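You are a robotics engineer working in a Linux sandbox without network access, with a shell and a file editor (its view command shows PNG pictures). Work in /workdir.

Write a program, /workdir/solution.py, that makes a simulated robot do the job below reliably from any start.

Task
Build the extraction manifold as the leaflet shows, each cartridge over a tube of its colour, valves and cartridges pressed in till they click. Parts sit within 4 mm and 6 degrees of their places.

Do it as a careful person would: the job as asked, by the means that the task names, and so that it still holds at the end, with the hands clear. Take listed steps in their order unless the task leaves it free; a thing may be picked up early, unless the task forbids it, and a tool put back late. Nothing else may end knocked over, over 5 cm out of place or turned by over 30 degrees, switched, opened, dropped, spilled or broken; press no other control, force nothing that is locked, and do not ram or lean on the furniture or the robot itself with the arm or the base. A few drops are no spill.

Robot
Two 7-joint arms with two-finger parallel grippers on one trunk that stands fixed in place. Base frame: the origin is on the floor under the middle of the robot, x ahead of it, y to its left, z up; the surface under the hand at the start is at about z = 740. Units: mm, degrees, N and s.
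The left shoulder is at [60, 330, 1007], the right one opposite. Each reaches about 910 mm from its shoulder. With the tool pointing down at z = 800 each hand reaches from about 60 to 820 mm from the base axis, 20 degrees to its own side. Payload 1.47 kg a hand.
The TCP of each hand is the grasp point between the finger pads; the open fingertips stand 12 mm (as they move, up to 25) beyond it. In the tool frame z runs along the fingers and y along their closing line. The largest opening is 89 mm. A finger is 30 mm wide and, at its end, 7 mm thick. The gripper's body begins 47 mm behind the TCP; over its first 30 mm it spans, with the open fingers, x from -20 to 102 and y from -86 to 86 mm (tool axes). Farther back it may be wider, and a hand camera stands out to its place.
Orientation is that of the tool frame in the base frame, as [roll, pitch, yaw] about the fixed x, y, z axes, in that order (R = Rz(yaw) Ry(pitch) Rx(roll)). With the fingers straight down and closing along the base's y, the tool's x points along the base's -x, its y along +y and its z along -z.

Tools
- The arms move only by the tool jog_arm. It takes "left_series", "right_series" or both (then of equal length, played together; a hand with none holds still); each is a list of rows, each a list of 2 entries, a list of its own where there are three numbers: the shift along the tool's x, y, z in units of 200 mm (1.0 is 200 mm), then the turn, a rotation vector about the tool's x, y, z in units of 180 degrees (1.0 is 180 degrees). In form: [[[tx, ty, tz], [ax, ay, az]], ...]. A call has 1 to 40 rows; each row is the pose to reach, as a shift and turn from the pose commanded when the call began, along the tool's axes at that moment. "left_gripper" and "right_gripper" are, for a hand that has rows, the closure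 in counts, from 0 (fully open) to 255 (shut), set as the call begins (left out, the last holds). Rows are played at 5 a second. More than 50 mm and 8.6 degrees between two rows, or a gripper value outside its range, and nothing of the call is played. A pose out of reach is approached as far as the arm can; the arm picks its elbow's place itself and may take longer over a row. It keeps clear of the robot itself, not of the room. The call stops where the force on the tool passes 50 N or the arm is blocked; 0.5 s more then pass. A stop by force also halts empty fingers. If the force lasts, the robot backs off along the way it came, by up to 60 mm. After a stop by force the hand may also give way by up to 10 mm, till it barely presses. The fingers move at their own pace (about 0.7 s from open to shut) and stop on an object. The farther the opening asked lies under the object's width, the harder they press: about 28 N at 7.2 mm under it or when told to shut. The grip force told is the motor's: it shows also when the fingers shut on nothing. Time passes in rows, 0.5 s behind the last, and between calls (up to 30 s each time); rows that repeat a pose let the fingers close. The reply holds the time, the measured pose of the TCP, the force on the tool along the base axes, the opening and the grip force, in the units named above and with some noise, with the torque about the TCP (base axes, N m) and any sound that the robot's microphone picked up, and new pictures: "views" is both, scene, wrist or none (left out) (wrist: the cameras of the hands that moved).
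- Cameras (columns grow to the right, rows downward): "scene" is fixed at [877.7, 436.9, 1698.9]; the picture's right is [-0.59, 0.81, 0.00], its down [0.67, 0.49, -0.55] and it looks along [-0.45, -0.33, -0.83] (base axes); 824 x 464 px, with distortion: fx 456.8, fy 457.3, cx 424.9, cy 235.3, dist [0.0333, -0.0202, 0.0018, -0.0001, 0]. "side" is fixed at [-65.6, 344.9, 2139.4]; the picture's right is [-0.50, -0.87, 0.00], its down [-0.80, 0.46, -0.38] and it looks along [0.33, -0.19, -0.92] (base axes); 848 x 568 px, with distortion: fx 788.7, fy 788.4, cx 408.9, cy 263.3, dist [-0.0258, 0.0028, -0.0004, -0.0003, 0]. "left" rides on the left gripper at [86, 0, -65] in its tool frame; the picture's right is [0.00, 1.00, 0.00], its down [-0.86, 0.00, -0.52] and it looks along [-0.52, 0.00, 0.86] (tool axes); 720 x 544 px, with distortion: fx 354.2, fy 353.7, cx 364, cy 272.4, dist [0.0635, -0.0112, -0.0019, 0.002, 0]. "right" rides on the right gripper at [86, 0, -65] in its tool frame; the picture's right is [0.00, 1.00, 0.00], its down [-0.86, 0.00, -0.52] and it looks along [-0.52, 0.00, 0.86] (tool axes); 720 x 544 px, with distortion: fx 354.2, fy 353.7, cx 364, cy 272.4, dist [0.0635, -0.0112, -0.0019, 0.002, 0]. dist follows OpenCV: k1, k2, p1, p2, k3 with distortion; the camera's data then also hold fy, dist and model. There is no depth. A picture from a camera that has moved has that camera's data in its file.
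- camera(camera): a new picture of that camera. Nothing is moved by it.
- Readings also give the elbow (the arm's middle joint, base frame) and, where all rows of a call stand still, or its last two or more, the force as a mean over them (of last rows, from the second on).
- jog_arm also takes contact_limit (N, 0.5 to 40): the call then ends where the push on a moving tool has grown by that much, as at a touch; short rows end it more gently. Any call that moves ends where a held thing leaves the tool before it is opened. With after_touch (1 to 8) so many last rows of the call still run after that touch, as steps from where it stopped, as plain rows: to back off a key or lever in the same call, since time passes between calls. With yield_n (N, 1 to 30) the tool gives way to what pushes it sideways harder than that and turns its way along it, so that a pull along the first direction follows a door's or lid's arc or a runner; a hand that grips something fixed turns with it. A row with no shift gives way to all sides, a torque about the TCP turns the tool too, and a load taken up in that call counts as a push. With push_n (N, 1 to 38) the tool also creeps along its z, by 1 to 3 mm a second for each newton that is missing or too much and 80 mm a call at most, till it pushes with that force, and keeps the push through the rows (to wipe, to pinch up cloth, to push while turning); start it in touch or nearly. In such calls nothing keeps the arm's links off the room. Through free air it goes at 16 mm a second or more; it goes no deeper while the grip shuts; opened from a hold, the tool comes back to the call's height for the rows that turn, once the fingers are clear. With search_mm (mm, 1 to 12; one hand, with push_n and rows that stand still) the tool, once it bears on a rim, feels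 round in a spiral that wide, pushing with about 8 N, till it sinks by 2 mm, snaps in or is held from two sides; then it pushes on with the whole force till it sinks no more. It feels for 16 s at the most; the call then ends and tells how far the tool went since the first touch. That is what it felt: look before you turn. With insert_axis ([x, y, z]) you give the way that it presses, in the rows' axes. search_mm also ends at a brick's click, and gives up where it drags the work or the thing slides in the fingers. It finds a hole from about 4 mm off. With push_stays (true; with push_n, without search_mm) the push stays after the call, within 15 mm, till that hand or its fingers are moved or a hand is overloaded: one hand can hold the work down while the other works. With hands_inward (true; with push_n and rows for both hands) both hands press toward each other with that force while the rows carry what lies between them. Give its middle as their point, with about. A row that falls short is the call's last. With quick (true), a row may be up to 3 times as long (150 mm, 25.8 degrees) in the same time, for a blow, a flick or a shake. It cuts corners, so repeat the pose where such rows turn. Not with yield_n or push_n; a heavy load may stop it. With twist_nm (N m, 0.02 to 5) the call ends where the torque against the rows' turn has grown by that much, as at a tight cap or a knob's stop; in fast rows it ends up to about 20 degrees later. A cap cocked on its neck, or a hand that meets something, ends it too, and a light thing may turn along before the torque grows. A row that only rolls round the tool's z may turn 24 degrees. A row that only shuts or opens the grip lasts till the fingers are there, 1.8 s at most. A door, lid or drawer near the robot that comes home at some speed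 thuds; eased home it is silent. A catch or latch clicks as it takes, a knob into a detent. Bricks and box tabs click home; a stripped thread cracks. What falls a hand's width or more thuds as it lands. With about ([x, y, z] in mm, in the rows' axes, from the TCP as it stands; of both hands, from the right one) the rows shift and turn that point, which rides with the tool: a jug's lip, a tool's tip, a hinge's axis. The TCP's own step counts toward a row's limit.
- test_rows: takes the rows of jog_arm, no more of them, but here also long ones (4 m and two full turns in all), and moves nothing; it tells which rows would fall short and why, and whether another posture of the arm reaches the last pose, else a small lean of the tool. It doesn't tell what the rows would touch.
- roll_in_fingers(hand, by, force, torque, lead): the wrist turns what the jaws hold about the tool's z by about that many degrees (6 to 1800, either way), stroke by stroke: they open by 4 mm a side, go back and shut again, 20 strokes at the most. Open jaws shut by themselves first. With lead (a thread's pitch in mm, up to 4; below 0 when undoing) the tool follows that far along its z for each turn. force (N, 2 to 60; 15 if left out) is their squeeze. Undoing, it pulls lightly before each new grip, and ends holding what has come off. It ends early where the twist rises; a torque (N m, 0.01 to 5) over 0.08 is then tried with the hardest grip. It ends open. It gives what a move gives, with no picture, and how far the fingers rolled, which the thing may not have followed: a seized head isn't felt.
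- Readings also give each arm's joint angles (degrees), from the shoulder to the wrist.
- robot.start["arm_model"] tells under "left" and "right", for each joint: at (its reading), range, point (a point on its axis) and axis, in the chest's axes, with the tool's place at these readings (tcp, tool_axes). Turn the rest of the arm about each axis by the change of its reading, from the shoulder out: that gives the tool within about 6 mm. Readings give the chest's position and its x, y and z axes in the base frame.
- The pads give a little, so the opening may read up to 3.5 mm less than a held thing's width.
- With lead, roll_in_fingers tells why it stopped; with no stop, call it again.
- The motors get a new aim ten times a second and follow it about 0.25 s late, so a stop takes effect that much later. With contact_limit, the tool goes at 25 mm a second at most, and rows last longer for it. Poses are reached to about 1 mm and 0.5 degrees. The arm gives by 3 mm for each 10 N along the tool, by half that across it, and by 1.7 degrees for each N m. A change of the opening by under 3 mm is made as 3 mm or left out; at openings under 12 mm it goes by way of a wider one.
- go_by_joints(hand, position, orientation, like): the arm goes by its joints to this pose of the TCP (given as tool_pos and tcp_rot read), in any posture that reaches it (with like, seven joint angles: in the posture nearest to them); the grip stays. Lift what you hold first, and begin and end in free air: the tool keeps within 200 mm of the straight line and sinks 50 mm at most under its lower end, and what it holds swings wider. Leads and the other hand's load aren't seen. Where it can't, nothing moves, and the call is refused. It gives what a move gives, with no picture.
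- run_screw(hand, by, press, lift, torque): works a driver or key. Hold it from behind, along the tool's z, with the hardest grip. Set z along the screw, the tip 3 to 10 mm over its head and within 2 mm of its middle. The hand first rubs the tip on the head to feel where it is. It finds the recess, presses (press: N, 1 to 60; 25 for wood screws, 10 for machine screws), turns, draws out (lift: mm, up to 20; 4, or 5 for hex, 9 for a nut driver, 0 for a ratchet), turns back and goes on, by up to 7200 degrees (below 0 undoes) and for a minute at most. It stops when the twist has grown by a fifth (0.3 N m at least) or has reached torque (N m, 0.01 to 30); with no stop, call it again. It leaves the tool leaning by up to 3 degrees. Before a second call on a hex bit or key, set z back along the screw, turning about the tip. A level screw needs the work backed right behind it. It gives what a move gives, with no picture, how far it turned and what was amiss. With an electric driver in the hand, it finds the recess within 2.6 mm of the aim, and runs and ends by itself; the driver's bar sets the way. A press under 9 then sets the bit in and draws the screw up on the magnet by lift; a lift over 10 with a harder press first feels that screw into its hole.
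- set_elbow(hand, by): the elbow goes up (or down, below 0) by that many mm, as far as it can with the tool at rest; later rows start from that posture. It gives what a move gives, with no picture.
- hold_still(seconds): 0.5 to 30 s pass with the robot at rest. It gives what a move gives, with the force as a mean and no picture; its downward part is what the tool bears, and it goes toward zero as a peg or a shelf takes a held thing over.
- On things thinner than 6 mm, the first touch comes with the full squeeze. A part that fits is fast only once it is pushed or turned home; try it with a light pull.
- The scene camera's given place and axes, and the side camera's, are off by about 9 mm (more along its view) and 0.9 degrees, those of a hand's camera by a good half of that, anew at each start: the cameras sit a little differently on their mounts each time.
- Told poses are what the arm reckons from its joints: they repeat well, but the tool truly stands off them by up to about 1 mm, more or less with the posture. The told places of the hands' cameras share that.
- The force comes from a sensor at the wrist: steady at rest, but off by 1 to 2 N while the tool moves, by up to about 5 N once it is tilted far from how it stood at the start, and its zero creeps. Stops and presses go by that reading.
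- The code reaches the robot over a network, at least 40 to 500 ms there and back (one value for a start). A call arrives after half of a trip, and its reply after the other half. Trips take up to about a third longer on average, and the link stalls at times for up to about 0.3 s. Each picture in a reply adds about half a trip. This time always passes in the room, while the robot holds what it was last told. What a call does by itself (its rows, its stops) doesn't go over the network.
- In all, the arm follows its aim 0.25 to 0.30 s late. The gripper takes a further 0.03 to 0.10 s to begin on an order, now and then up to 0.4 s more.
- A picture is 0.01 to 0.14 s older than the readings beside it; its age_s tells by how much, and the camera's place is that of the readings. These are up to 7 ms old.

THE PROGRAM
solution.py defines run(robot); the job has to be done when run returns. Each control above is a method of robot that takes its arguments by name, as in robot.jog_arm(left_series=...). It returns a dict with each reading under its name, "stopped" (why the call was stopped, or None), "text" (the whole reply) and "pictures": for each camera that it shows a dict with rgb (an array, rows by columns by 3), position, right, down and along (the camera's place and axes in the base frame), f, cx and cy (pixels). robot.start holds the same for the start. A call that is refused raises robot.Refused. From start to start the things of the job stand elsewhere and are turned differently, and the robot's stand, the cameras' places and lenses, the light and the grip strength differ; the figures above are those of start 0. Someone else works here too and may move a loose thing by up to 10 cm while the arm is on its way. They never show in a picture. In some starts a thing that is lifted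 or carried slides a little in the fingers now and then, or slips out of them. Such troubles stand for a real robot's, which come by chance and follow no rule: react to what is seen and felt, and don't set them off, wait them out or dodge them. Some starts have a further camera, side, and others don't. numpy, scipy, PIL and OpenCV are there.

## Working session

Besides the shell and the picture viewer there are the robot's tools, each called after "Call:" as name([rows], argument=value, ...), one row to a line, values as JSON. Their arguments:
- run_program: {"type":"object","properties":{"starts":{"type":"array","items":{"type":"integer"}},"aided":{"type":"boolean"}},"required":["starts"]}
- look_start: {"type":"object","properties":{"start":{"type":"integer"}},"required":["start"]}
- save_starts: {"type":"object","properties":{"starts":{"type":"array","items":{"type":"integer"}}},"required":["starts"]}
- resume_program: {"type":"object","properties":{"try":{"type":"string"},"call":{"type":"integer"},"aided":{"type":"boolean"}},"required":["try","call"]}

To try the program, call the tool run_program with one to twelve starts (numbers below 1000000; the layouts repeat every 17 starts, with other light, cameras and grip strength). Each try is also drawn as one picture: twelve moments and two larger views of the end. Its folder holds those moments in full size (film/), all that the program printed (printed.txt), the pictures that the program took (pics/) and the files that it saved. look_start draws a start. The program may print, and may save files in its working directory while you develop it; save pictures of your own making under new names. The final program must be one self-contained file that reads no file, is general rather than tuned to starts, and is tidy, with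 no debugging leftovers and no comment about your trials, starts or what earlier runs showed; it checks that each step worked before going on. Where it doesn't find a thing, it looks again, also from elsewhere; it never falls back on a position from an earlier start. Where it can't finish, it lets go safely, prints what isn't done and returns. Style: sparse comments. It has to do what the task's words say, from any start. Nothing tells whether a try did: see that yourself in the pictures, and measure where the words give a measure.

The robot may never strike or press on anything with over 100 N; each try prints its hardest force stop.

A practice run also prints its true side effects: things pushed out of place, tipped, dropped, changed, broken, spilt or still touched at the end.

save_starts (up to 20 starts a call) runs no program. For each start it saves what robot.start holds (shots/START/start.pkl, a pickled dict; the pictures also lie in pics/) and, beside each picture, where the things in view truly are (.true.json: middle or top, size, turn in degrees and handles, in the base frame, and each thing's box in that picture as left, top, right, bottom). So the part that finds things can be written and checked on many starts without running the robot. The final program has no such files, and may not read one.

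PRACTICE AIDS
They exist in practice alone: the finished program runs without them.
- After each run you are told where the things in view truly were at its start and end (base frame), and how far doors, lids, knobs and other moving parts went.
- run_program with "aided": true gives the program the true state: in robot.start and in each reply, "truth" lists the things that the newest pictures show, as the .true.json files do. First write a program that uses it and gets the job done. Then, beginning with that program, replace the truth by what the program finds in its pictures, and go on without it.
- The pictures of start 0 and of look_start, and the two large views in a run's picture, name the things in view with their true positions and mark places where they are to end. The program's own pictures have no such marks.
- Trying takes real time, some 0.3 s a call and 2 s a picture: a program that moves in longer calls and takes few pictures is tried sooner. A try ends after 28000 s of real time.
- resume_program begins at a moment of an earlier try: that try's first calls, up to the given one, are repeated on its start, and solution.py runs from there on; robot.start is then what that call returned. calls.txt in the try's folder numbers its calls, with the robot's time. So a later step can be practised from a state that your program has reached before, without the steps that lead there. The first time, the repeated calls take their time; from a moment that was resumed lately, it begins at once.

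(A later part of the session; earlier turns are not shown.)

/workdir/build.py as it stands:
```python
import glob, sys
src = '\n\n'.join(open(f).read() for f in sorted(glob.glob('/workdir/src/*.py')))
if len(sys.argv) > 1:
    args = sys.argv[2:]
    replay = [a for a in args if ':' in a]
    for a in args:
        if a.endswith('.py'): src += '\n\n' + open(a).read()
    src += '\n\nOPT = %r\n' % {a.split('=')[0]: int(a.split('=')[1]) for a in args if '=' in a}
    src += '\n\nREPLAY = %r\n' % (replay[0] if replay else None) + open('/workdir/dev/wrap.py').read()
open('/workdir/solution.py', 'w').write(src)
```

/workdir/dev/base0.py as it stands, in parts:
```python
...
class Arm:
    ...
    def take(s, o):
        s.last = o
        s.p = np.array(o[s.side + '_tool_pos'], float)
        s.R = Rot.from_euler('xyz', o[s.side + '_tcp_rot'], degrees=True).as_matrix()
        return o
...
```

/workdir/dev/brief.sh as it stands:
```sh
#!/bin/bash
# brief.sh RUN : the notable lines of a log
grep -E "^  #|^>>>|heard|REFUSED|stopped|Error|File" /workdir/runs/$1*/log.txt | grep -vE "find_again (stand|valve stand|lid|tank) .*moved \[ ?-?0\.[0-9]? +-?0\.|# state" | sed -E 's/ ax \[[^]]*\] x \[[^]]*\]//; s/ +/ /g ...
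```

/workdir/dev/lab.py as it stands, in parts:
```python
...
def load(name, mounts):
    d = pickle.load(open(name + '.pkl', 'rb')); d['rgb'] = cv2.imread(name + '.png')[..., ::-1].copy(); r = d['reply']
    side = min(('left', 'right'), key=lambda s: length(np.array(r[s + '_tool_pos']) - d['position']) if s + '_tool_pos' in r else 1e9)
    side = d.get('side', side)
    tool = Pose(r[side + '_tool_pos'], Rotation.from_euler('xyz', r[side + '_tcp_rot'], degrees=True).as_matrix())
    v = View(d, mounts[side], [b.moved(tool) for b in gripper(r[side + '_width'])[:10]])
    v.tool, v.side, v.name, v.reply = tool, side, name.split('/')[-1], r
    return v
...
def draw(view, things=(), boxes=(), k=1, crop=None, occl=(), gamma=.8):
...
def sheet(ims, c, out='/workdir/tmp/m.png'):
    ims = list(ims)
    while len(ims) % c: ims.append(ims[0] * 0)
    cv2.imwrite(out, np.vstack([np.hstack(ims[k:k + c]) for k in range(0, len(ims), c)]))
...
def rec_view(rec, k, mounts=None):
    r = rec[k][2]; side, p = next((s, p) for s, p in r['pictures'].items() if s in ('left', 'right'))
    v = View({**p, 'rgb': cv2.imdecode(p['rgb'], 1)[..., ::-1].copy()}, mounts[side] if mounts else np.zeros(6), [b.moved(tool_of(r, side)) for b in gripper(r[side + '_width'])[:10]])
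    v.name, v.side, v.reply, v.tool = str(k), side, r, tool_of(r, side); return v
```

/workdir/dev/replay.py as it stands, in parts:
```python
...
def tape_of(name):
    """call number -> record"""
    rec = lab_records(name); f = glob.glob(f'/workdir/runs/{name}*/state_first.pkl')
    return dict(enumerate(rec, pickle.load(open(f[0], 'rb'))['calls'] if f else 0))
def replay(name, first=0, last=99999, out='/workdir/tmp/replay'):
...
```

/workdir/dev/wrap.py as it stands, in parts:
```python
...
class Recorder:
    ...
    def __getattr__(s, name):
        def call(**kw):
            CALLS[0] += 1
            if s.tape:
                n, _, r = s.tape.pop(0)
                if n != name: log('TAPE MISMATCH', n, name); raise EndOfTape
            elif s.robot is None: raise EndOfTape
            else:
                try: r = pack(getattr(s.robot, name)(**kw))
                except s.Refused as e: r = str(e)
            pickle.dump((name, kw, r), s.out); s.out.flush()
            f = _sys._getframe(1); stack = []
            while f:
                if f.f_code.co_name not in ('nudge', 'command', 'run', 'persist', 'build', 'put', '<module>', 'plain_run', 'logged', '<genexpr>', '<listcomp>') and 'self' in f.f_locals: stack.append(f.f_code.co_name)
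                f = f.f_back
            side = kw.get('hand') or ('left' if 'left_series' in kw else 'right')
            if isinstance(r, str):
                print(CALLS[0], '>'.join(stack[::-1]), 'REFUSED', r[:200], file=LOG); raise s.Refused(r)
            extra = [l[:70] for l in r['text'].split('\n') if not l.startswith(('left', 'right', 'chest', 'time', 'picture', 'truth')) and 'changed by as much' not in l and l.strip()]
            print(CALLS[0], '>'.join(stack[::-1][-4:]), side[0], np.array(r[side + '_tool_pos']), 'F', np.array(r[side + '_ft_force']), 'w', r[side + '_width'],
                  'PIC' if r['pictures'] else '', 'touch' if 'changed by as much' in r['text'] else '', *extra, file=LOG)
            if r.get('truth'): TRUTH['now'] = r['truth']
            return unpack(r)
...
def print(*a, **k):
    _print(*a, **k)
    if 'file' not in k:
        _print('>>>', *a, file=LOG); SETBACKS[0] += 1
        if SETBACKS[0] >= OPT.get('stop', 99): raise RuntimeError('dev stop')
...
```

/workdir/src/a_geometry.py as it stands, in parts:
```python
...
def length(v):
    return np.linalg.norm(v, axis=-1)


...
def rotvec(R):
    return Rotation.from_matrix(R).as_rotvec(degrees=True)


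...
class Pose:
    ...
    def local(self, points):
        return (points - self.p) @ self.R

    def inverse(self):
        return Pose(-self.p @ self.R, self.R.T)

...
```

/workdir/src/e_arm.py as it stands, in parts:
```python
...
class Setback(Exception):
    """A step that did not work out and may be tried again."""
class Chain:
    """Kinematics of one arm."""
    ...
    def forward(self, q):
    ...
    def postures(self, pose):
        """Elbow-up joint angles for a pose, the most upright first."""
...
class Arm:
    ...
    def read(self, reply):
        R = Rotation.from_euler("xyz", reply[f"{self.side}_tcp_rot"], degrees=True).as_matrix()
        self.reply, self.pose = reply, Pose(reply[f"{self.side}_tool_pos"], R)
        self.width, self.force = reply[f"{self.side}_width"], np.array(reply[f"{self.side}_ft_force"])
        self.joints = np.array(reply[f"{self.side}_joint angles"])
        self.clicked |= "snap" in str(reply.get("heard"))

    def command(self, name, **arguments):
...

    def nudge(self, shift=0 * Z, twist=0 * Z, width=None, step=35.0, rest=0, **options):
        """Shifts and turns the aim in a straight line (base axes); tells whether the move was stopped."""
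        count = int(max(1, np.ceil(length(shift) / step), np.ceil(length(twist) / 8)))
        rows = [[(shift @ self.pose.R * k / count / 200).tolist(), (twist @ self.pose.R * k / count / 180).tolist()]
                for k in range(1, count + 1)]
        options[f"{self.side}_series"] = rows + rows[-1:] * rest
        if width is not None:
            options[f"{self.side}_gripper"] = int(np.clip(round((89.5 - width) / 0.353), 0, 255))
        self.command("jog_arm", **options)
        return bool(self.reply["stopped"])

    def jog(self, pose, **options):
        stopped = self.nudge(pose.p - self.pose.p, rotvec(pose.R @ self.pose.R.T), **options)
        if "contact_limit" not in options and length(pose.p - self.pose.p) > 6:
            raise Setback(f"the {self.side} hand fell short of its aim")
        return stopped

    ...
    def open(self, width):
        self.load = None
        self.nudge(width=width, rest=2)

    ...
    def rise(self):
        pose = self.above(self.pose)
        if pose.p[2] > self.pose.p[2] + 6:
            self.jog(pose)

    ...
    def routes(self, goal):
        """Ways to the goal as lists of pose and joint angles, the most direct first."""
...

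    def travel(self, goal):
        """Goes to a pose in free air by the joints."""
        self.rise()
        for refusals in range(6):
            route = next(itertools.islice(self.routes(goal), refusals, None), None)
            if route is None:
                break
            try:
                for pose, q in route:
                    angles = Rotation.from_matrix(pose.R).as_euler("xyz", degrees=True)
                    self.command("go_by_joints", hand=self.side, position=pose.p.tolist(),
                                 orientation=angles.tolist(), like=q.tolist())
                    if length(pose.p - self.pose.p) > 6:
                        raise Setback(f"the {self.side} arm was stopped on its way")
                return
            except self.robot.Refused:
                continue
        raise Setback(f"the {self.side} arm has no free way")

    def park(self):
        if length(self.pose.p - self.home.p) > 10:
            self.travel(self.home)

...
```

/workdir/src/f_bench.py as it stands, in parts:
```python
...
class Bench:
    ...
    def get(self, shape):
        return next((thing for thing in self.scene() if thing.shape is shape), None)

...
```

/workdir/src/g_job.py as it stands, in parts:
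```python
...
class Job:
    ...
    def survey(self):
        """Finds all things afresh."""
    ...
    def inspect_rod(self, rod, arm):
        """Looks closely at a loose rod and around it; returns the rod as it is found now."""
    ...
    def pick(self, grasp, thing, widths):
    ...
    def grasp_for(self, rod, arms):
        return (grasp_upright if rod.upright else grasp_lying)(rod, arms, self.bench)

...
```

```bash
cd /workdir && dev/brief.sh 025 200; grep '# state' runs/025_start0/log.txt; ls runs/025_start0
```

```text
grasp_for valve right final True open 32 yaw -180 lean 0 room 2.6
inspect_rod valve [ 266.4 -121.7 749.1] TRUE err [ 0.4 -0.7 1.1] yaw 54.0 tilt 90 sup 0.89/187
grasp_for valve right final True open 32 yaw -180 lean 0 room 2.6
>>> Setback: something is in the way of the valve
survey valve stand[336, -90]0.97 stand[555, -90]0.92 stand[445, -90]0.79 leaflet[705, 236]0.75 blue cartridge[379, 124]0.92 yellow cartridge[294, -51]0.91 blue cartridge[630, 15]0.90 valve[253, -109]0
grasp_for valve right final True open 32 yaw -180 lean 0 room 3.8
inspect_rod valve [ 266.4 -121.7 748.9] TRUE err [ 0.4 -0.7 0.9] yaw 54.0 tilt 90 sup 0.92/187
grasp_for valve right final True open 32 yaw -180 lean 0 room 3.9
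measure_offered valve [ 395.1 -288.5 937.4] TRUE err [0.1 1.5 0.4] yaw -7.0 tilt 46 sup 0.66/161 shift [ 2.1 2.7 -2.2] roll 8 tilt [-5. -2.7]
measure_held valve [354.6 273. 783.1] TRUE err [ 0.6 -1. 0.1] yaw -170.0 tilt 7 sup 0.80/84 tipshift [ 2.6 0.8 -0. ] roll 2.2 tilt [10.4 1.1]
measure_slide mark [-0.2 -0.2 -0.1] roll 0.8 yaw -167.7 yaw -168.0 tilt 4 sup 0.63/82
424 plug_in>press>bear l [572.4 310.6 908.2] F [ 3.5 2.4 20.5] w 11.2 heard: snap
press height -1.9 click True goal [573.1 310.2 910.1]
measure_slide mark [ 0.3 -0.7 0.9] roll 2.6 yaw -165.8 yaw -167.0 tilt 5 sup 0.43/84
put ====================valve [574. 306.9 875.7] TRUE err [ 0. -1.1 0.7] yaw -170.0 tilt 5 sup 0.00/0.0
grasp_for valve right final False open 45 yaw 90 lean 0 room 6.1
inspect_rod valve [388.9 -88.1 748.7] TRUE err [-0.1 -0.1 0.7] yaw 0.0 tilt 90 sup 0.86/204
grasp_for valve right final False open 45 yaw 90 lean 0 room 6.8
grasp_for valve right final True open 32 yaw -180 lean 0 room 10.0
inspect_rod valve [ 393.1 -290.1 748.8] TRUE err [ 0.1 -0.1 0.8] yaw 45.0 tilt 90 sup 0.93/186
grasp_for valve right final True open 32 yaw -180 lean 0 room 10.0
measure_offered valve [ 395.5 -287.7 937.9] TRUE err [0.5 1.3 0.9] yaw -7.0 tilt 45 sup 0.65/162 shift [ 1.4 2.9 -1.7] roll 9 tilt [-5.7 -3.9]
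measure_held valve [354.7 273.2 782.7] TRUE err [ 0.7 -1.8 -0.3] yaw -169.0 tilt 6 sup 0.79/89 tipshift [ 2.5 0.8 -0. ] roll -0.3 tilt [11.9 1.1]
measure_slide mark [ 0. 0. -0.4] roll -0.0 yaw -168.3 yaw -169.0 tilt 6 sup 0.66/89
488 plug_in>press>bear l [526.4 303.4 907.5] F [ 3.6 1.4 17.8] w 11.2 heard: snap
press height -2.0 click True goal [527.8 302.6 909.5]
measure_slide mark [ 0.1 -0.3 1.2] roll 1.3 yaw -167.2 yaw -169.0 tilt 7 sup 0.51/84
put ====================valve [528.6 297.5 875.8] TRUE err [ 0.6 -0.5 0.8] yaw -169.0 tilt 7 sup 0.00/0.0
grasp_for valve right final False open 26 yaw 0 lean 0 room 4.4
inspect_rod valve [ 501.7 -167.4 748.9] TRUE err [-0.3 0.6 0.9] yaw -95.0 tilt 90 sup 0.88/175
grasp_for valve right final False open 26 yaw 0 lean 0 room 4.9
grasp_for valve right final True open 32 yaw -180 lean 0 room 10.0
find_again stand [443.9 -89.2 737.2] yaw 90.1 sup 0.78/174 moved [-1.1 0.7 -0.5]
inspect_rod None
grasp_for valve right final True open 34 yaw -180 lean 0 room 10.0
inspect_rod valve [ 492.8 -304. 744.6] TRUE err [-0.2 -0. -0.4] yaw 86.0 tilt 90 sup 0.85/206
grasp_for valve right final True open 34 yaw -180 lean 0 room 10.0
measure_offered valve [337.3 116. 935.8] TRUE err [-0.7 1. 2.8] yaw 125.0 tilt 45 sup 0.49/162 shift [ 1.1 -3.3 -3.2] roll -115 tilt [4.6 2. ]
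measure_held valve [353.4 273. 782.4] TRUE err [ 0.4 -2. -0.6] yaw -167.0 tilt 6 sup 0.78/82 tipshift [ 2.1 -1.8 -0. ] roll -1.1 tilt [ 7.7 -3.3]
find_again lid [533.8 269.5 858.1] yaw -168.1 TRUE err [-0.2 0.5 0.1] yaw 12.0 tilt 0 sup 0.92/61 moved [-0.4 -1. -0.2]
measure_slide mark [-0.2 0.1 -0.3] roll -0.2 yaw -168.4 yaw -169.0 tilt 3 sup 0.41/82
554 plug_in>press>bear l [480.6 288.3 910.4] F [ 0.1 0.2 20. ] w 11.2 heard: snap
press height -2.1 click True goal [481.8 288. 912.5]
measure_slide mark [0.3 0.6 0.8] roll -2.7 yaw -170.6 yaw -169.0 tilt 5 sup 0.42/81
put ====================valve [483.1 286.9 875.6] TRUE err [ 0.1 -1.1 0.6] yaw -167.0 tilt 5 sup 0.00/0.0
measure_seated valve dz 0.4 lean 0.4 roll -10.3 yaw -178.5 err [ 0.4 -0.3 1. ] yaw -178.0 tilt 0 sup 0.50/246
measure_seated valve dz 1.8 lean 0.9 roll -3.7 yaw -171.9 err [0.1 0.3 1.3] yaw -172.0 tilt 0 sup 0.55/255
measure_seated valve dz 0.6 lean 1.0 roll 3.1 yaw -165.1 err [-0.2 -0.1 1.1] yaw -167.0 tilt 0 sup 0.47/264
measure_seated valve dz 0.8 lean 1.7 roll 1.7 yaw -166.5 err [-0.1 -0.2 1.2] yaw -170.0 tilt 1 sup 0.47/242
measure_seated valve dz 1.2 lean 3.5 roll 0.9 yaw -167.3 err [-0. -0.9 1.5] yaw -169.0 tilt 3 sup 0.46/251
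measure_seated valve dz 1.0 lean 4.2 roll 3.1 yaw -165.1 err [ 0.2 -0.1 1.2] yaw -167.0 tilt 4 sup 0.54/253
measure_seated valve dz 0.4 lean 0.1 roll 0.4 yaw -168.1 err [0. 0.1 0.9] yaw -168.0 tilt 0 sup 0.51/238
measure_seated valve dz 1.7 lean 0.4 roll -0.0 yaw -168.6 err [-0.1 -0.1 1.1] yaw -168.0 tilt 1 sup 0.61/254
measure_seated valve dz 0.7 lean 0.7 roll 3.3 yaw -165.2 err [-0.1 0.1 1. ] yaw -168.0 tilt 0 sup 0.48/264
measure_seated valve dz 0.7 lean 1.2 roll 2.0 yaw -166.6 err [-0.5 -0.5 1.1] yaw -170.0 tilt 1 sup 0.46/242
measure_seated valve dz 1.0 lean 2.7 roll 1.7 yaw -166.9 err [-0.6 -0.2 1.3] yaw -169.0 tilt 3 sup 0.45/251
measure_seated valve dz 0.8 lean 0.9 roll 2.5 yaw -166.0 err [-0.4 -0.1 1.2] yaw -170.0 tilt 1 sup 0.46/254
grasp_for red cartridge right final False open 84 yaw 90 lean 15 room 10.0
inspect_rod red cartridge [ 759.4 -122.1 749. ] sup 0.91/281
grasp_for red cartridge right final False open 84 yaw 90 lean 15 room 10.0
grasp_for red cartridge right final True open 32 yaw -180 lean 0 room 10.0
inspect_rod red cartridge [ 677.2 -123.5 748.9] sup 0.89/282
grasp_for red cartridge right final True open 32 yaw 180 lean 0 room 10.0
622 fetch>hand_over>travel REFUSED it found no way there; nothing moved
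624 fetch>hand_over>travel REFUSED it found no way there; nothing moved
626 fetch>hand_over>travel REFUSED it found no way there; nothing moved
627 fetch>hand_over>travel REFUSED it found no way there; nothing moved
628 fetch>hand_over>travel REFUSED it found no way there; nothing moved
629 fetch>hand_over>travel REFUSED it found no way there; nothing moved
>>> Setback: the right arm has no free way
 File "solution.py", line 1652, in persist
 File "<string>", line 16, in logged
 File "solution.py", line 1664, in put
 File "solution.py", line 1438, in fetch
 File "solution.py", line 1460, in hand_over
 File "solution.py", line 985, in travel
 File "solution.py", line 1788, in run
 File "solution.py", line 1687, in run
 File "solution.py", line 1669, in build
 File "solution.py", line 1669, in <genexpr>
 File "solution.py", line 1777, in _new_persist
 File "solution.py", line 1655, in persist
 File "solution.py", line 1748, in print
 if SETBACKS[0] >= OPT.get('stop', 99): raise RuntimeError('dev stop')
RuntimeError: dev stop
  # state 352
  # state 432
  # state 494
  # state 561
  # state 597
calls.txt
film
film.png
log.txt
pics
printed.txt
rec.pkl
solution.py
state352.pkl
state432.pkl
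state494.pkl
state561.pkl
state597.pkl
state_first.pkl
```

```bash
cd /workdir && grep -h -B1 REFUSED runs/*/log.txt | cut -c1-200 | head -60; cat > tmp/r1.py <<'EOF'
exec(open('/workdir/dev/replay.py').read())
T=tape_of('025')
for k in range(620,630):
    n,kw,r=T[k]
    print(k,n,{a:np.round(b,1).tolist() for a,b in kw.items() if a in('position','orientation','like')}, r if isinstance(r,str) else (r['right_joint angles'], r['right_elbow'], r['left_tool_pos'], r['left_elbow'], r['time']))
print(T[621][2]['text'][:1500])
print(T[352][2].get('arm_model'))
EOF
python3 tmp/r1.py
```

```text
621 fetch>pick>rise>jog r [ 675.6 -112.8  910.2] F [ 0.3 -0.5 -0.5] w 15.2  
622 fetch>hand_over>travel REFUSED it found no way there; nothing moved
623 fetch>hand_over>travel r [ 675.3 -113.   949.8] F [ 0.3 -0.3 -0.4] w 15.2  
624 fetch>hand_over>travel REFUSED it found no way there; nothing moved
625 fetch>hand_over>travel r [ 674.9 -112.9 1030.1] F [ 0.3 -0.6 -0.5] w 14.8  
626 fetch>hand_over>travel REFUSED it found no way there; nothing moved
627 fetch>hand_over>travel REFUSED it found no way there; nothing moved
628 fetch>hand_over>travel REFUSED it found no way there; nothing moved
629 fetch>hand_over>travel REFUSED it found no way there; nothing moved
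620 jog_arm {} ([17.7, 49.4, 2.3, 77.7, -1.9, 52.7, -78.2], [304.1, -250.0, 1158.0], [330.0, 539.8, 1090.0], [-6.0, 279.9, 1293.2], 1406.1)
621 jog_arm {} ([17.1, 39.8, 3.4, 69.9, -2.1, 70.2, -78.1], [276.9, -260.1, 1199.0], [330.0, 539.8, 1090.0], [-6.0, 279.9, 1293.2], 1408.2)
622 go_by_joints {'position': [495.0, 90.0, 940.0], 'orientation': [-180.0, 45.0, -90.0], 'like': [35.3, 14.7, 0.0, 113.8, 62.6, 40.5, 79.3]} it found no way there; nothing moved
623 go_by_joints {'position': [675.6, -112.8, 950.2], 'orientation': [179.9, -0.3, 98.6], 'like': [17.3, 38.9, 3.4, 64.7, -1.9, 76.3, -78.2]} ([17.1, 38.9, 3.7, 64.9, -2.1, 76.2, -78.2], [274.0, -260.9, 1201.9], [330.0, 539.8, 1090.0], [-6.0, 279.9, 1293.2], 1409.6)
624 go_by_joints {'position': [495.0, 90.0, 940.0], 'orientation': [-180.0, 45.0, -90.0], 'like': [35.3, 14.7, 0.0, 113.8, 62.6, 40.5, 79.3]} it found no way there; nothing moved
625 go_by_joints {'position': [675.3, -113.0, 1030.0], 'orientation': [179.9, -0.2, 98.6], 'like': [17.7, 42.2, 3.7, 46.1, -2.3, 91.6, -78.3]} ([17.5, 42.1, 4.0, 46.4, -2.4, 91.4, -78.2], [282.9, -256.1, 1189.1], [330.0, 539.8, 1090.0], [-6.0, 279.9, 1293.2], 1411.3)
626 go_by_joints {'position': [495.0, 90.0, 1030.0], 'orientation': [-180.0, 45.0, -90.0], 'like': [34.1, 8.2, 0.0, 109.0, 52.6, 47.5, 92.3]} it found no way there; nothing moved
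627 go_by_joints {'position': [495.0, 90.0, 940.0], 'orientation': [-180.0, 45.0, -90.0], 'like': [12.6, 15.9, 25.0, 114.6, 55.6, 35.6, 82.9]} it found no way there; nothing moved
628 go_by_joints {'position': [495.0, 90.0, 980.0], 'orientation': [-180.0, 45.0, -90.0], 'like': [11.8, 12.3, 25.0, 112.9, 52.1, 39.6, 88.3]} it found no way there; nothing moved
629 go_by_joints {'position': [495.0, 90.0, 1030.0], 'orientation': [-180.0, 45.0, -90.0], 'like': [10.8, 8.8, 25.0, 109.5, 48.4, 45.0, 94.6]} it found no way there; nothing moved
time: 1408.2
left_tool_pos: [330.0, 539.8, 1090.0]
left_tcp_rot: [-179.9, -0.2, -59.8]
left_ft_force: [1.0, 0.0, 0.5]
left_wrist_torque: [0.01, 0.13, -0.01]
left_width: 88.0
left_grip_force: 0.0
left_joint angles: [-37.6, -26.3, -0.3, 121.9, 0.1, 84.3, -97.7]
left_elbow: [-6.0, 279.9, 1293.2]
right_tool_pos: [675.6, -112.8, 910.2]
right_tcp_rot: [179.9, -0.3, 98.6]
right_ft_force: [0.3, -0.5, -0.5]
right_wrist_torque: [0.07, 0.02, -0.02]
right_width: 15.2
right_grip_force: 28.1
right_joint angles: [17.1, 39.8, 3.4, 69.9, -2.1, 70.2, -78.1]
right_elbow: [276.9, -260.1, 1199.0]
right joints allow a turn about the tool's z of: [270.0, -110.0]
chest position: [0.1, -0.0, 1007.0]
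chest axes: [[1.0, 0.0, 0.0], [0.0, 1.0, 0.0], [0.0, 0.0, 1.0]]
{'left': {'at': [82.16, -38.69, -49.47, 127.34, -28.77, 81.29, -135.48], 'range': [[-175.0, 175.0], [-116.0, 118.0], [-175.0, 175.0], [-3.0, 181.0], [-175.0, 175.0], [-95.0, 178.0], [-175.0, 175.0]], 'point': [[60.0, 330.0, 0.0], [60.0, 330.0, 0.0], [35.0, 511.5, 228.7], [78.2, 490.5, 250.0], [353.1, 272.7, 265.7], [353.1, 272.7, 265.7], [407.5, 219.4, 168.8]], 'axis': [[0.0, 0.0, -1.0], [0.9907, 0.1363, 0.0], [0.0852, -0.6193, -0.7805], [0.5629, 0.6763, -0.4751], [-0.7053, 0.6928, 0.1503], [0.7008, 0.7133, 0.0008], [-0.0013, 0.0002, 1.0]], 'slides': [False, False, False, False, False, False, False], 'tcp': [407.7, 219.4, 19.0], 'tool_axes': [[-1.0, -0.0005, -0.0013], [-0.0005, 1.0, -0.0002], [0.0013, -0.0002, -1.0]]}, 'right': {'at': [59.8, -11.22, -29.94, 115.94, -5.91, 73.98, -148.15], 'range': [[-175.0, 175.0], [-116.0, 118.0], [-175.0, 175.0], [-3.0, 181.0], [-175.0, 175.0], [-95.0, 178.0], [-175.0, 175.0]], 'point': [[60.0, -330.0, 0.0], [60.0, -330.0, 0.0], [31.3, -379.3, 287.4], [76.4, -353.9, 296.3], [377.9, -175.1, 275.3], [377.9, -175.1, 275.3], [442.3, -135.1, 178.2]], 'axis': [[0.0, 0.0, 1.0], [-0.8643, 0.503, 0.0], [-0.0979, -0.1682, 0.9809], [-0.5027, 0.859, 0.0971], [0.8152, 0.5084, -0.2775], [-0.5296, 0.8482, -0.0018], [-0.0004, -0.0023, -1.0]], 'slides': [False, False, False, False, False, False, False], 'tcp': [442.3, -135.4, 28.4], 'tool_axes': [[-1.0, -0.0022, 0.0004], [-0.0022, 1.0, -0.0023], [-0.0004, -0.0023, -1.0]]}}
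```

```bash
cd /workdir && cat > tmp/r2.py <<'EOF'
exec(open('/workdir/dev/replay.py').read())
for run in ('022','023','025'):
    T=tape_of(run); prev=None
    for k in sorted(T):
        n,kw,r=T[k]
        if n=='go_by_joints' and kw['hand']=='right' and abs(kw['orientation'][1]-45)<1:
            print(run,k,np.round(kw['position']),np.round(kw['like']),'from',prev['right_tool_pos'],prev['right_joint angles'], r if isinstance(r,str) else r['time']-prev['time'])
        if not isinstance(r,str): prev=r
T=tape_of('025'); st=T[352][2]
ch=Chain(st['arm_model']['right'],Pose(st['chest position'],np.array(st['chest axes']).T))
q0=np.array(T[621][2]['right_joint angles']); q1=np.array(T[622][1]['like'])
for q in np.linspace(q0,q1,11):
    t,p,a=ch.forward(q); print(q.round(),t.p.round(),t.R[:,2].round(2),t.R[:,0].round(2), p[4].round())
EOF
python3 tmp/r2.py; grep -n "go_by" runs/01[01]_start0/calls.txt | head -20 | cut -c1-200
```

```text
023 219 [400. -63. 963.] [ 22. -16.   0. 144.  59.  50.  73.] from [425.8, -265.6, 910.7] [12.6, -14.7, -2.5, 142.0, -0.7, 52.7, -150.3] 5.600000000000023
023 271 [400. -63. 963.] [ 22. -16.   0. 144.  59.  50.  73.] from [486.6, 138.2, 910.7] [48.6, 35.3, -1.4, 77.1, 0.9, 67.9, 161.0] 3.0
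023 315 [400. -63. 963.] [ 22. -16.   0. 144.  59.  50.  73.] from [344.6, 143.8, 910.0] [59.8, 18.7, -1.0, 102.5, 0.5, 58.9, 126.2] 2.2999999999999545
025 392 [ 395. -310.  940.] [-23. -13.   0. 141.  42.  77.  48.] from [275.6, -128.7, 910.5] [40.7, -31.2, 2.0, 155.1, 1.7, 56.4, 77.3] 2.2999999999999545
025 457 [ 395. -310.  940.] [-23. -13.   0. 141.  42.  77.  48.] from [401.4, -298.9, 911.3] [4.5, -20.7, 0.6, 147.2, 0.4, 53.5, 49.8] 1.7999999999999545
025 523 [335.  90. 940.] [ 52.  -6.   0. 139.  73.  27.  79.] from [479.3, -303.7, 910.6] [14.3, -5.3, -10.4, 132.5, -1.5, 53.0, -171.4] 6.400000000000091
025 622 [495.  90. 940.] [ 35.  15.   0. 114.  63.  41.  79.] from [675.6, -112.8, 910.2] [17.1, 39.8, 3.4, 69.9, -2.1, 70.2, -78.1] it found no way there; nothing moved
025 624 [495.  90. 940.] [ 35.  15.   0. 114.  63.  41.  79.] from [675.3, -113.0, 949.8] [17.1, 38.9, 3.7, 64.9, -2.1, 76.2, -78.2] it found no way there; nothing moved
025 626 [ 495.   90. 1030.] [ 34.   8.   0. 109.  53.  48.  92.] from [674.9, -112.9, 1030.1] [17.5, 42.1, 4.0, 46.4, -2.4, 91.4, -78.2] it found no way there; nothing moved
025 627 [495.  90. 940.] [ 13.  16.  25. 115.  56.  36.  83.] from [674.9, -112.9, 1030.1] [17.5, 42.1, 4.0, 46.4, -2.4, 91.4, -78.2] it found no way there; nothing moved
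025 628 [495.  90. 980.] [ 12.  12.  25. 113.  52.  40.  88.] from [674.9, -112.9, 1030.1] [17.5, 42.1, 4.0, 46.4, -2.4, 91.4, -78.2] it found no way there; nothing moved
025 629 [ 495.   90. 1030.] [ 11.   9.  25. 109.  48.  45.  95.] from [674.9, -112.9, 1030.1] [17.5, 42.1, 4.0, 46.4, -2.4, 91.4, -78.2] it found no way there; nothing moved
[ 17.  40.   3.  70.  -2.  70. -78.] [ 676. -113.  910.] [ 0.  0. -1.] [-0.15  0.99  0.  ] [ 605. -141. 1156.]
[ 19.  37.   3.  74.   4.  67. -62.] [657. -77. 911.] [-0.02  0.1  -0.99] [0.14 0.99 0.1 ] [ 589. -128. 1155.]
[ 21.  35.   3.  79.  11.  64. -47.] [637. -44. 913.] [-0.03  0.2  -0.98] [0.42 0.89 0.17] [ 573. -117. 1153.]
[ 23.  32.   2.  83.  17.  61. -31.] [617. -14. 917.] [-0.05  0.29 -0.96] [0.68 0.71 0.18] [ 556. -107. 1150.]
[ 24.  30.   2.  87.  24.  58. -15.] [597.  12. 922.] [-0.06  0.37 -0.93] [0.88 0.47 0.13] [ 538.  -98. 1148.]
[26. 27.  2. 92. 30. 55.  1.] [578.  34. 926.] [-0.06  0.45 -0.89] [0.98 0.18 0.02] [ 519.  -91. 1145.]
[28. 25.  1. 96. 37. 52. 16.] [560.  53. 931.] [-0.06  0.52 -0.85] [ 0.98 -0.11 -0.14] [ 500.  -85. 1141.]
[ 30.  22.   1. 101.  43.  49.  32.] [542.  68. 935.] [-0.06  0.58 -0.81] [ 0.87 -0.37 -0.32] [ 481.  -80. 1138.]
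[ 32.  20.   1. 105.  50.  46.  48.] [526.  79. 938.] [-0.04  0.63 -0.78] [ 0.65 -0.57 -0.5 ] [ 461.  -77. 1134.]
[ 34.  17.   0. 109.  56.  43.  64.] [510.  86. 940.] [-0.03  0.67 -0.74] [ 0.35 -0.69 -0.64] [ 441.  -75. 1129.]
[ 35.  15.   0. 114.  63.  41.  79.] [495.  90. 940.] [ 0.    0.71 -0.71] [ 0.   -0.71 -0.71] [ 420.  -75. 1124.]
runs/010_start0/calls.txt:62:62 118.7 s go_by_joints
runs/010_start0/calls.txt:95:95 176.0 s go_by_joints
runs/010_start0/calls.txt:97:97 182.6 s go_by_joints
runs/010_start0/calls.txt:105:105 196.5 s go_by_joints
runs/010_start0/calls.txt:106:106 198.6 s go_by_joints
runs/010_start0/calls.txt:117:117 213.3 s go_by_joints
runs/010_start0/calls.txt:118:118 218.4 s go_by_joints
runs/011_start0/calls.txt:62:62 118.7 s go_by_joints
runs/011_start0/calls.txt:95:95 176.0 s go_by_joints
runs/011_start0/calls.txt:97:97 182.6 s go_by_joints
runs/011_start0/calls.txt:105:105 196.5 s go_by_joints
runs/011_start0/calls.txt:106:106 198.6 s go_by_joints
runs/011_start0/calls.txt:117:117 213.3 s go_by_joints
runs/011_start0/calls.txt:118:118 218.4 s go_by_joints
```

```bash
cd /workdir && cat > dev/probe_way.py <<'EOF'
def run(robot):
    job = Job(robot); L, R = job.arms
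    def go(arm, p, rpy, like):
        try: arm.command("go_by_joints", hand=arm.side, position=p, orientation=rpy, like=like); print('ok', p, rpy, arm.joints)
        except robot.Refused as e: print('refused', p, rpy, e)
    print([ (t['name'], t['centre'], t['yaw']) for t in robot.start['truth'] if 'cart' in t['name']])
    L.park()
    A = ([675.6, -112.8, 910.2], [179.9, -0.3, 98.6], [17.1, 39.8, 3.4, 69.9, -2.1, 70.2, -78.1])
    B = ([495.0, 90.0, 940.0], [-180.0, 45.0, -90.0], [35.3, 14.7, 0.0, 113.8, 62.6, 40.5, 79.3])
    go(R, *A); go(R, *B); go(R, *A)
    R.nudge(width=0, rest=4)
    go(R, *B); go(R, *A)
EOF
python3 build.py dev dev/probe_way.py
```

```text
(no output)
```

Call:
run_program(starts=[0], aided=true)

```text
start 0: the program ran to its end; ended at 24 s after 7 calls; force stops 0; side effects: none; picture: runs/026_start0/film.png
truly, at the start (base frame, mm): manifold tank middle [531.0, 285.0, 796.0], turned -168.0 degrees; collection rack middle [472.0, 479.0, 788.0], turned -167.0 degrees; manifold lid middle [319.0, 297.0, 770.0], turned 115.0 degrees; red collection tube middle [555.0, -110.0, 787.0], turned 90.0 degrees; yellow collection tube middle [555.0, 10.0, 787.0], turned 90.0 degrees; blue collection tube middle [555.0, -190.0, 787.0], turned 90.0 degrees; red collection tube middle [555.0, -30.0, 787.0], turned 90.0 degrees; yellow collection tube middle [555.0, -150.0, 787.0], turned 90.0 degrees; blue collection tube middle [555.0, -70.0, 787.0], turned 90.0 degrees; slip valve middle [502.0, -168.0, 748.0], turned -95.0 degrees; slip valve middle [340.0, 156.0, 748.0], turned 22.0 degrees; slip valve middle [389.0, -88.0, 748.0], turned 0.0 degrees; slip valve middle [266.0, -121.0, 748.0], turned 54.0 degrees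; slip valve middle [492.0, 150.0, 748.0], turned -24.0 degrees; slip valve middle [438.0, -270.0, 748.0], turned -109.0 degrees; red sorbent cartridge middle [581.0, 137.0, 749.0], turned -25.0 degrees
truly, at the end (base frame, mm): manifold tank middle [531.0, 285.0, 796.0], turned -168.0 degrees; collection rack middle [472.0, 479.0, 788.0], turned -167.0 degrees; manifold lid middle [319.0, 297.0, 770.0], turned 115.0 degrees; red collection tube middle [555.0, -110.0, 787.0], turned 90.0 degrees; yellow collection tube middle [555.0, 10.0, 787.0], turned 90.0 degrees; blue collection tube middle [555.0, -190.0, 787.0], turned 90.0 degrees; red collection tube middle [555.0, -30.0, 787.0], turned 90.0 degrees; yellow collection tube middle [555.0, -150.0, 787.0], turned 90.0 degrees; blue collection tube middle [555.0, -70.0, 787.0], turned 90.0 degrees; slip valve middle [502.0, -168.0, 748.0], turned -95.0 degrees; slip valve middle [340.0, 156.0, 748.0], turned 22.0 degrees; slip valve middle [389.0, -88.0, 748.0], turned 0.0 degrees; slip valve middle [266.0, -121.0, 748.0], turned 54.0 degrees; slip valve middle [492.0, 150.0, 748.0], turned -24.0 degrees; slip valve middle [438.0, -270.0, 748.0], turned -109.0 degrees; red sorbent cartridge middle [581.0, 137.0, 749.0], turned -25.0 degrees
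[('red sorbent cartridge', [581.0, 137.0, 749.0], -25.0)]
ok [675.6, -112.8, 910.2] [179.9, -0.3, 98.6] [ 16.8  40.    4.   69.6  -2.4  70.4 -77.8]
ok [495.0, 90.0, 940.0] [-180.0, 45.0, -90.0] [ 31.9  14.8   3.7 113.7  61.6  40.   79.8]
ok [675.6, -112.8, 910.2] [179.9, -0.3, 98.6] [ 16.3  39.6   4.8  70.2  -3.1  70.1 -77.9]
ok [495.0, 90.0, 940.0] [-180.0, 45.0, -90.0] [ 31.3  14.8   4.4 113.8  61.3  39.8  79.9]
ok [675.6, -112.8, 910.2] [179.9, -0.3, 98.6] [ 15.8  39.9   5.5  69.8  -3.4  70.5 -77.6]
calls 7 real 16 cpu 1
```

```bash
cd /workdir && cat > dev/probe_way.py <<'EOF'
def run(robot):
    job = Job(robot); L, R = job.arms
    def go(arm, p, rpy, like):
        try: arm.command("go_by_joints", hand=arm.side, position=p, orientation=rpy, like=like); print('ok', p, rpy, arm.joints); return True
        except robot.Refused as e: print('refused', p, rpy, e)
    job.survey()
    rod = min(job.bench.loose, key=lambda r: length(r.pose(37 * Z) - (581, 137, 749)))
    rod = job.inspect_rod(rod, R)
    g = job.grasp_for(rod, [R]); print(g.final)
    job.pick(g, rod, (8, 90))
    A = ([675.6, -112.8, 910.2], [179.9, -0.3, 98.6], [17.1, 39.8, 3.4, 69.9, -2.1, 70.2, -78.1])
    B = ([495.0, 90.0, 940.0], [-180.0, 45.0, -90.0], [35.3, 14.7, 0.0, 113.8, 62.6, 40.5, 79.3])
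    go(R, *A)
    if not go(R, *B):
        for p in ((495, 90, 1030), (400, -60, 963), (395, -310, 940)):
            for tilt in (45, 30, 15, 0):
                pose = Pose(p, Rotation.from_euler('xyz', (-180, tilt, -90), degrees=True).as_matrix())
                if go(R, list(map(float, p)), [-180.0, float(tilt), -90.0], next(R.chain.postures(pose)).tolist()):
                    go(R, *A); break
EOF
python3 build.py dev dev/probe_way.py
```

```text
(no output)
```

Call:
run_program(starts=[0], aided=true)

```text
start 0: the program ran to its end; ended at 189 s after 63 calls; force stops 0; side effects: vac cartridge0 is still touched; picture: runs/027_start0/film.png
truly, at the start (base frame, mm): manifold tank middle [531.0, 285.0, 796.0], turned -168.0 degrees; collection rack middle [472.0, 479.0, 788.0], turned -167.0 degrees; manifold lid middle [319.0, 297.0, 770.0], turned 115.0 degrees; red collection tube middle [555.0, -110.0, 787.0], turned 90.0 degrees; yellow collection tube middle [555.0, 10.0, 787.0], turned 90.0 degrees; blue collection tube middle [555.0, -190.0, 787.0], turned 90.0 degrees; red collection tube middle [555.0, -30.0, 787.0], turned 90.0 degrees; yellow collection tube middle [555.0, -150.0, 787.0], turned 90.0 degrees; blue collection tube middle [555.0, -70.0, 787.0], turned 90.0 degrees; slip valve middle [502.0, -168.0, 748.0], turned -95.0 degrees; slip valve middle [340.0, 156.0, 748.0], turned 22.0 degrees; slip valve middle [389.0, -88.0, 748.0], turned 0.0 degrees; slip valve middle [266.0, -121.0, 748.0], turned 54.0 degrees; slip valve middle [492.0, 150.0, 748.0], turned -24.0 degrees; slip valve middle [438.0, -270.0, 748.0], turned -109.0 degrees; red sorbent cartridge middle [581.0, 137.0, 749.0], turned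 -25.0 degrees
truly, at the end (base frame, mm): manifold tank middle [531.0, 285.0, 796.0], turned -168.0 degrees; collection rack middle [472.0, 479.0, 788.0], turned -167.0 degrees; manifold lid middle [319.0, 297.0, 770.0], turned 115.0 degrees; red collection tube middle [555.0, -110.0, 787.0], turned 90.0 degrees; yellow collection tube middle [555.0, 10.0, 787.0], turned 90.0 degrees; blue collection tube middle [555.0, -190.0, 787.0], turned 90.0 degrees; red collection tube middle [555.0, -30.0, 787.0], turned 90.0 degrees; yellow collection tube middle [555.0, -150.0, 787.0], turned 90.0 degrees; blue collection tube middle [555.0, -70.0, 787.0], turned 90.0 degrees; slip valve middle [502.0, -168.0, 748.0], turned -95.0 degrees; slip valve middle [340.0, 156.0, 748.0], turned 22.0 degrees; slip valve middle [389.0, -88.0, 748.0], turned 0.0 degrees; slip valve middle [266.0, -121.0, 748.0], turned 54.0 degrees; slip valve middle [492.0, 150.0, 748.0], turned -24.0 degrees; slip valve middle [438.0, -270.0, 748.0], turned -109.0 degrees; red sorbent cartridge middle [678.0, -123.0, 892.0], turned 98.0 degrees
True
ok [675.6, -112.8, 910.2] [179.9, -0.3, 98.6] [ 15.8  39.9   5.4  69.9  -3.2  70.3 -77.8]
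refused [495.0, 90.0, 940.0] [-180.0, 45.0, -90.0] it found no way there; nothing moved
refused [495.0, 90.0, 1030.0] [-180.0, 45.0, -90.0] it found no way there; nothing moved
ok [495.0, 90.0, 1030.0] [-180.0, 30.0, -90.0] [ 38.6  11.2  -2.  100.5  30.2  53.4 111.4]
ok [675.6, -112.8, 910.2] [179.9, -0.3, 98.6] [ 16.9  39.8   3.9  69.8  -2.4  70.4 -77.8]
ok [400.0, -60.0, 963.0] [-180.0, 45.0, -90.0] [ 19.4 -15.4   2.9 143.4  60.   50.3  72.4]
ok [675.6, -112.8, 910.2] [179.9, -0.3, 98.6] [ 16.6  39.8   4.2  69.8  -2.5  70.4 -78.1]
ok [395.0, -310.0, 940.0] [-180.0, 45.0, -90.0] [-22.  -12.7  -1.  141.5  41.9  76.7  47.6]
ok [675.6, -112.8, 910.2] [179.9, -0.3, 98.6] [ 17.   39.8   3.7  69.9  -2.5  70.2 -78. ]
calls 63 real 160 cpu 32
```

```bash
cd /workdir && python3 - <<'EOF'
s=open('src/e_arm.py').read()
a=s.index('    def travel(self, goal):'); b=s.index('    def park(self):')
s=s[:a]+'''    def glide(self, q):
        """Follows in rows the way that the joints would take."""
        for part in np.split(np.linspace(self.joints, q, 61)[1:], 2):
            poses = [self.pose.inverse() @ self.chain.forward(angles)[0] for angles in part]
            self.play([(pose.p, rotvec(pose.R)) for pose in poses])

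    def travel(self, goal):
        """Goes to a pose in free air by the joints."""
        self.rise()
        route = next(self.routes(goal), None)
        if route is None:
            raise Setback(f"the {self.side} arm has no free way")
        for pose, q in route:
            angles = Rotation.from_matrix(pose.R).as_euler("xyz", degrees=True)
            try:
                self.command("go_by_joints", hand=self.side, position=pose.p.tolist(),
                             orientation=angles.tolist(), like=q.tolist())
            except self.robot.Refused:
                self.glide(q)
                self.jog(pose)
            if length(pose.p - self.pose.p) > 6:
                raise Setback(f"the {self.side} arm was stopped on its way")

'''+s[b:]
a=s.index('    def nudge(self'); b=s.index('    def jog(self')
s=s[:a]+'''    def play(self, rows, width=None, **options):
        """Plays shifts and turns (tool axes); tells whether the move was stopped."""
        options[f"{self.side}_series"] = [[(shift / 200).tolist(), (twist / 180).tolist()] for shift, twist in rows]
        if width is not None:
            options[f"{self.side}_gripper"] = int(np.clip(round((89.5 - width) / 0.353), 0, 255))
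        self.command("jog_arm", **options)
        return bool(self.reply["stopped"])

    def nudge(self, shift=0 * Z, twist=0 * Z, step=35.0, rest=0, **options):
        """Shifts and turns the aim in a straight line (base axes)."""
        count = int(max(1, np.ceil(length(shift) / step), np.ceil(length(twist) / 8)))
        rows = [(shift @ self.pose.R * k / count, twist @ self.pose.R * k / count) for k in range(1, count + 1)]
        return self.play(rows + rows[-1:] * rest, **options)

'''+s[b:]
open('src/e_arm.py','w').write(s)
EOF
sed -i "s/'nudge', 'command'/'nudge', 'play', 'command'/" dev/wrap.py
grep -n "gauge>look\|aim>look\|trim>look" runs/02[35]_start0/log.txt | cut -c1-120; ls -ld --time-style=full-iso runs/01[2-9]* runs/00* | cut -c30-; cat dev/truth.py
```

```text
runs/023_start0/log.txt:53:236 build>put_rod>gauge>look l [354.4 270.  817.1] F [0.6 0.2 0.1] w 11.6 PIC 
runs/023_start0/log.txt:57:239 build>put_rod>aim>look l [583.3 260.4 947. ] F [0.6 0.3 0. ] w 11.6 PIC 
runs/023_start0/log.txt:114:288 build>put_rod>gauge>look l [355.7 269.7 817.4] F [ 0.3 -0.1  0.6] w 12.0 PIC 
runs/023_start0/log.txt:118:291 build>put_rod>aim>look l [539.4 251.2 964.5] F [ 0.7  0.1 -0.1] w 12.0 PIC 
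runs/023_start0/log.txt:167:332 build>put_rod>gauge>look l [355.2 269.7 817.3] F [0.9 0.3 0.5] w 11.2 PIC 
runs/023_start0/log.txt:171:335 build>put_rod>aim>look l [493.6 241.5 947.7] F [ 0.5 -0.2  0.5] w 11.2 PIC 
runs/025_start0/log.txt:70:409 plug_in>gauge>look l [354.6 269.9 817.5] F [ 0.8 -0.2  0.3] w 11.2 PIC 
runs/025_start0/log.txt:74:412 plug_in>aim>look l [573.1 310.1 946.3] F [ 0.8  0.2 -0.2] w 11.2 PIC 
runs/025_start0/log.txt:94:429 plug_in>trim>look l [573.8 309.7 907.8] F [0.7 0.7 3.4] w 11.2 PIC 
runs/025_start0/log.txt:153:474 plug_in>gauge>look l [354.7 271.2 816.7] F [0.6 0.3 0.1] w 11.2 PIC 
runs/025_start0/log.txt:157:477 plug_in>aim>look l [527.3 302.9 962.3] F [ 0.7  0.3 -0.7] w 11.2 PIC 
runs/025_start0/log.txt:175:492 plug_in>trim>look l [528.5 301.9 907.3] F [-1.   1.3  4.6] w 11.2 PIC 
runs/025_start0/log.txt:240:540 plug_in>gauge>look l [355.  269.5 819.1] F [ 0.6 -0.4 -0.3] w 11.2 PIC 
runs/025_start0/log.txt:244:543 plug_in>aim>look l [482.4 289.1 949.3] F [ 0.6  0.2 -0.5] w 11.2 PIC 
runs/025_start0/log.txt:262:558 plug_in>trim>look l [482.3 287.9 910.4] F [-2.4  1.7  4.5] w 11.2 PIC 
 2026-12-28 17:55:14.233210948 +0000 runs/002_start0
 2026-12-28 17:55:16.557211046 +0000 runs/003_start0
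 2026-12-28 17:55:16.557211046 +0000 runs/004_start0
 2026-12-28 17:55:19.385211165 +0000 runs/005_start0
 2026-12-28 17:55:19.389211165 +0000 runs/006_start0
 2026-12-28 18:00:41.129224736 +0000 runs/007_start0
 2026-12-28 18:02:27.341229215 +0000 runs/008_start0
 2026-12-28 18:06:35.121239666 +0000 runs/009_start0
 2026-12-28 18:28:10.849294318 +0000 runs/012_start0
 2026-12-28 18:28:10.857294318 +0000 runs/012_start1
 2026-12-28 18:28:10.873294319 +0000 runs/012_start13
 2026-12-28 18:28:10.885294320 +0000 runs/013_start2
 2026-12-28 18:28:10.893294320 +0000 runs/013_start3
 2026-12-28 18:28:10.897294320 +0000 runs/013_start4
 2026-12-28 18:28:10.897294320 +0000 runs/013_start5
 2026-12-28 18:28:10.901294320 +0000 runs/013_start6
 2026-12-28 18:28:10.905294320 +0000 runs/013_start7
 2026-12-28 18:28:10.909294321 +0000 runs/013_start8
 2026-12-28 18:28:10.909294321 +0000 runs/014_start10
 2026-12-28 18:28:10.913294321 +0000 runs/014_start11
 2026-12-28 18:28:10.917294321 +0000 runs/014_start12
 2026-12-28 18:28:10.921294321 +0000 runs/014_start14
 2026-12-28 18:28:10.925294321 +0000 runs/014_start15
 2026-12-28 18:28:10.929294321 +0000 runs/014_start16
 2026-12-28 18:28:10.933294322 +0000 runs/014_start9
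 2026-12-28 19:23:13.609433623 +0000 runs/015_start0
 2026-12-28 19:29:01.833448310 +0000 runs/016_start0
 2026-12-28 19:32:57.505458251 +0000 runs/017_start0
 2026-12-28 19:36:02.981466074 +0000 runs/018_start0
 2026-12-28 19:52:49.229508516 +0000 runs/019_start0
import json,glob
def truth(i):
    seen={}
    for f in glob.glob(f'/workdir/shots/{i%17}/pics/*.true.json'):
        for t in json.load(open(f))['things']: seen[(t['name'],tuple(t['centre']))]=t
    return list(seen.values())
```

```bash
cd /workdir && grep -n "def glide\|def play\|def nudge\|def travel" src/e_arm.py && cat > tmp/h1.py <<'EOF'
exec(open('/workdir/dev/replay.py').read())
st=pickle.load(open('/workdir/runs/025_start0/state352.pkl','rb')); M={'left':st['mounts'][0],'right':st['mounts'][1]}
cases=[('023',236),('023',288),('023',332),('025',409),('025',474),('025',540)]
TT={r:tape_of(r) for r in ('023','025')}
ims=[]
for run,k in cases:
    T=TT[run]; v=rec_view(T,k,M); tool=v.tool
    tr=min([t for t in T[k][2]['truth'] if 'valve' in t['name']],key=lambda t:length(np.array(t['centre'])-tool.p))
    print(run,k,tr['centre'],tr['yaw'],tr['tilt'],tr.get('size'),'in tool',tool.local(np.array(tr['centre'])), 'tool yaw',tool.yaw, tool.R[:,2], 'touch z',T[k-2][2]['left_tool_pos'], [x for x in tr if x not in('centre','yaw','tilt','name')])
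    ims.append(draw(v,[],k=4,crop=(tool((0,0,30)),400)))
sheet(ims,3)
EOF
python3 tmp/h1.py
```

```text
118:    def play(self, rows, width=None, **options):
126:    def nudge(self, shift=0 * Z, twist=0 * Z, step=35.0, rest=0, **options):
192:    def glide(self, q):
198:    def travel(self, goal):
023 236 [352.0, 276.0, 784.0] -157.0 11 [12.0, 19.0, 35.0] in tool [ 6.24 -1.27 33.12] tool yaw 101.49999999999999 [ 0.  0. -1.] touch z [354.7, 269.8, 791.8] ['size', 'foot_top_z']
023 288 [353.0, 275.0, 783.0] -150.0 8 [12.0, 19.0, 35.0] in tool [ 5.8  -1.38 34.4 ] tool yaw 101.8 [-0. -0. -1.] touch z [355.8, 269.9, 792.6] ['size', 'foot_top_z']
023 332 [354.0, 274.0, 783.0] -170.0 7 [12.0, 19.0, 35.0] in tool [ 4.63 -0.24 34.28] tool yaw 101.70000000000002 [-0.   -0.01 -1.  ] touch z [355.5, 269.4, 792.1] ['size', 'foot_top_z']
025 409 [354.0, 274.0, 783.0] -170.0 7 [12.0, 19.0, 35.0] in tool [ 4.02  0.36 34.51] tool yaw 101.7 [-0.  0. -1.] touch z [355.2, 269.7, 791.9] ['size', 'foot_top_z']
025 474 [354.0, 275.0, 783.0] -169.0 6 [12.0, 19.0, 35.0] in tool [ 3.92  0.12 33.69] tool yaw 101.4 [-0. -0. -1.] touch z [355.4, 270.3, 791.5] ['size', 'foot_top_z']
025 540 [353.0, 275.0, 783.0] -167.0 6 [12.0, 19.0, 35.0] in tool [ 5.79 -0.99 36.1 ] tool yaw 101.5 [ 0.  0. -1.] touch z [354.5, 269.7, 794.1] ['size', 'foot_top_z']
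```

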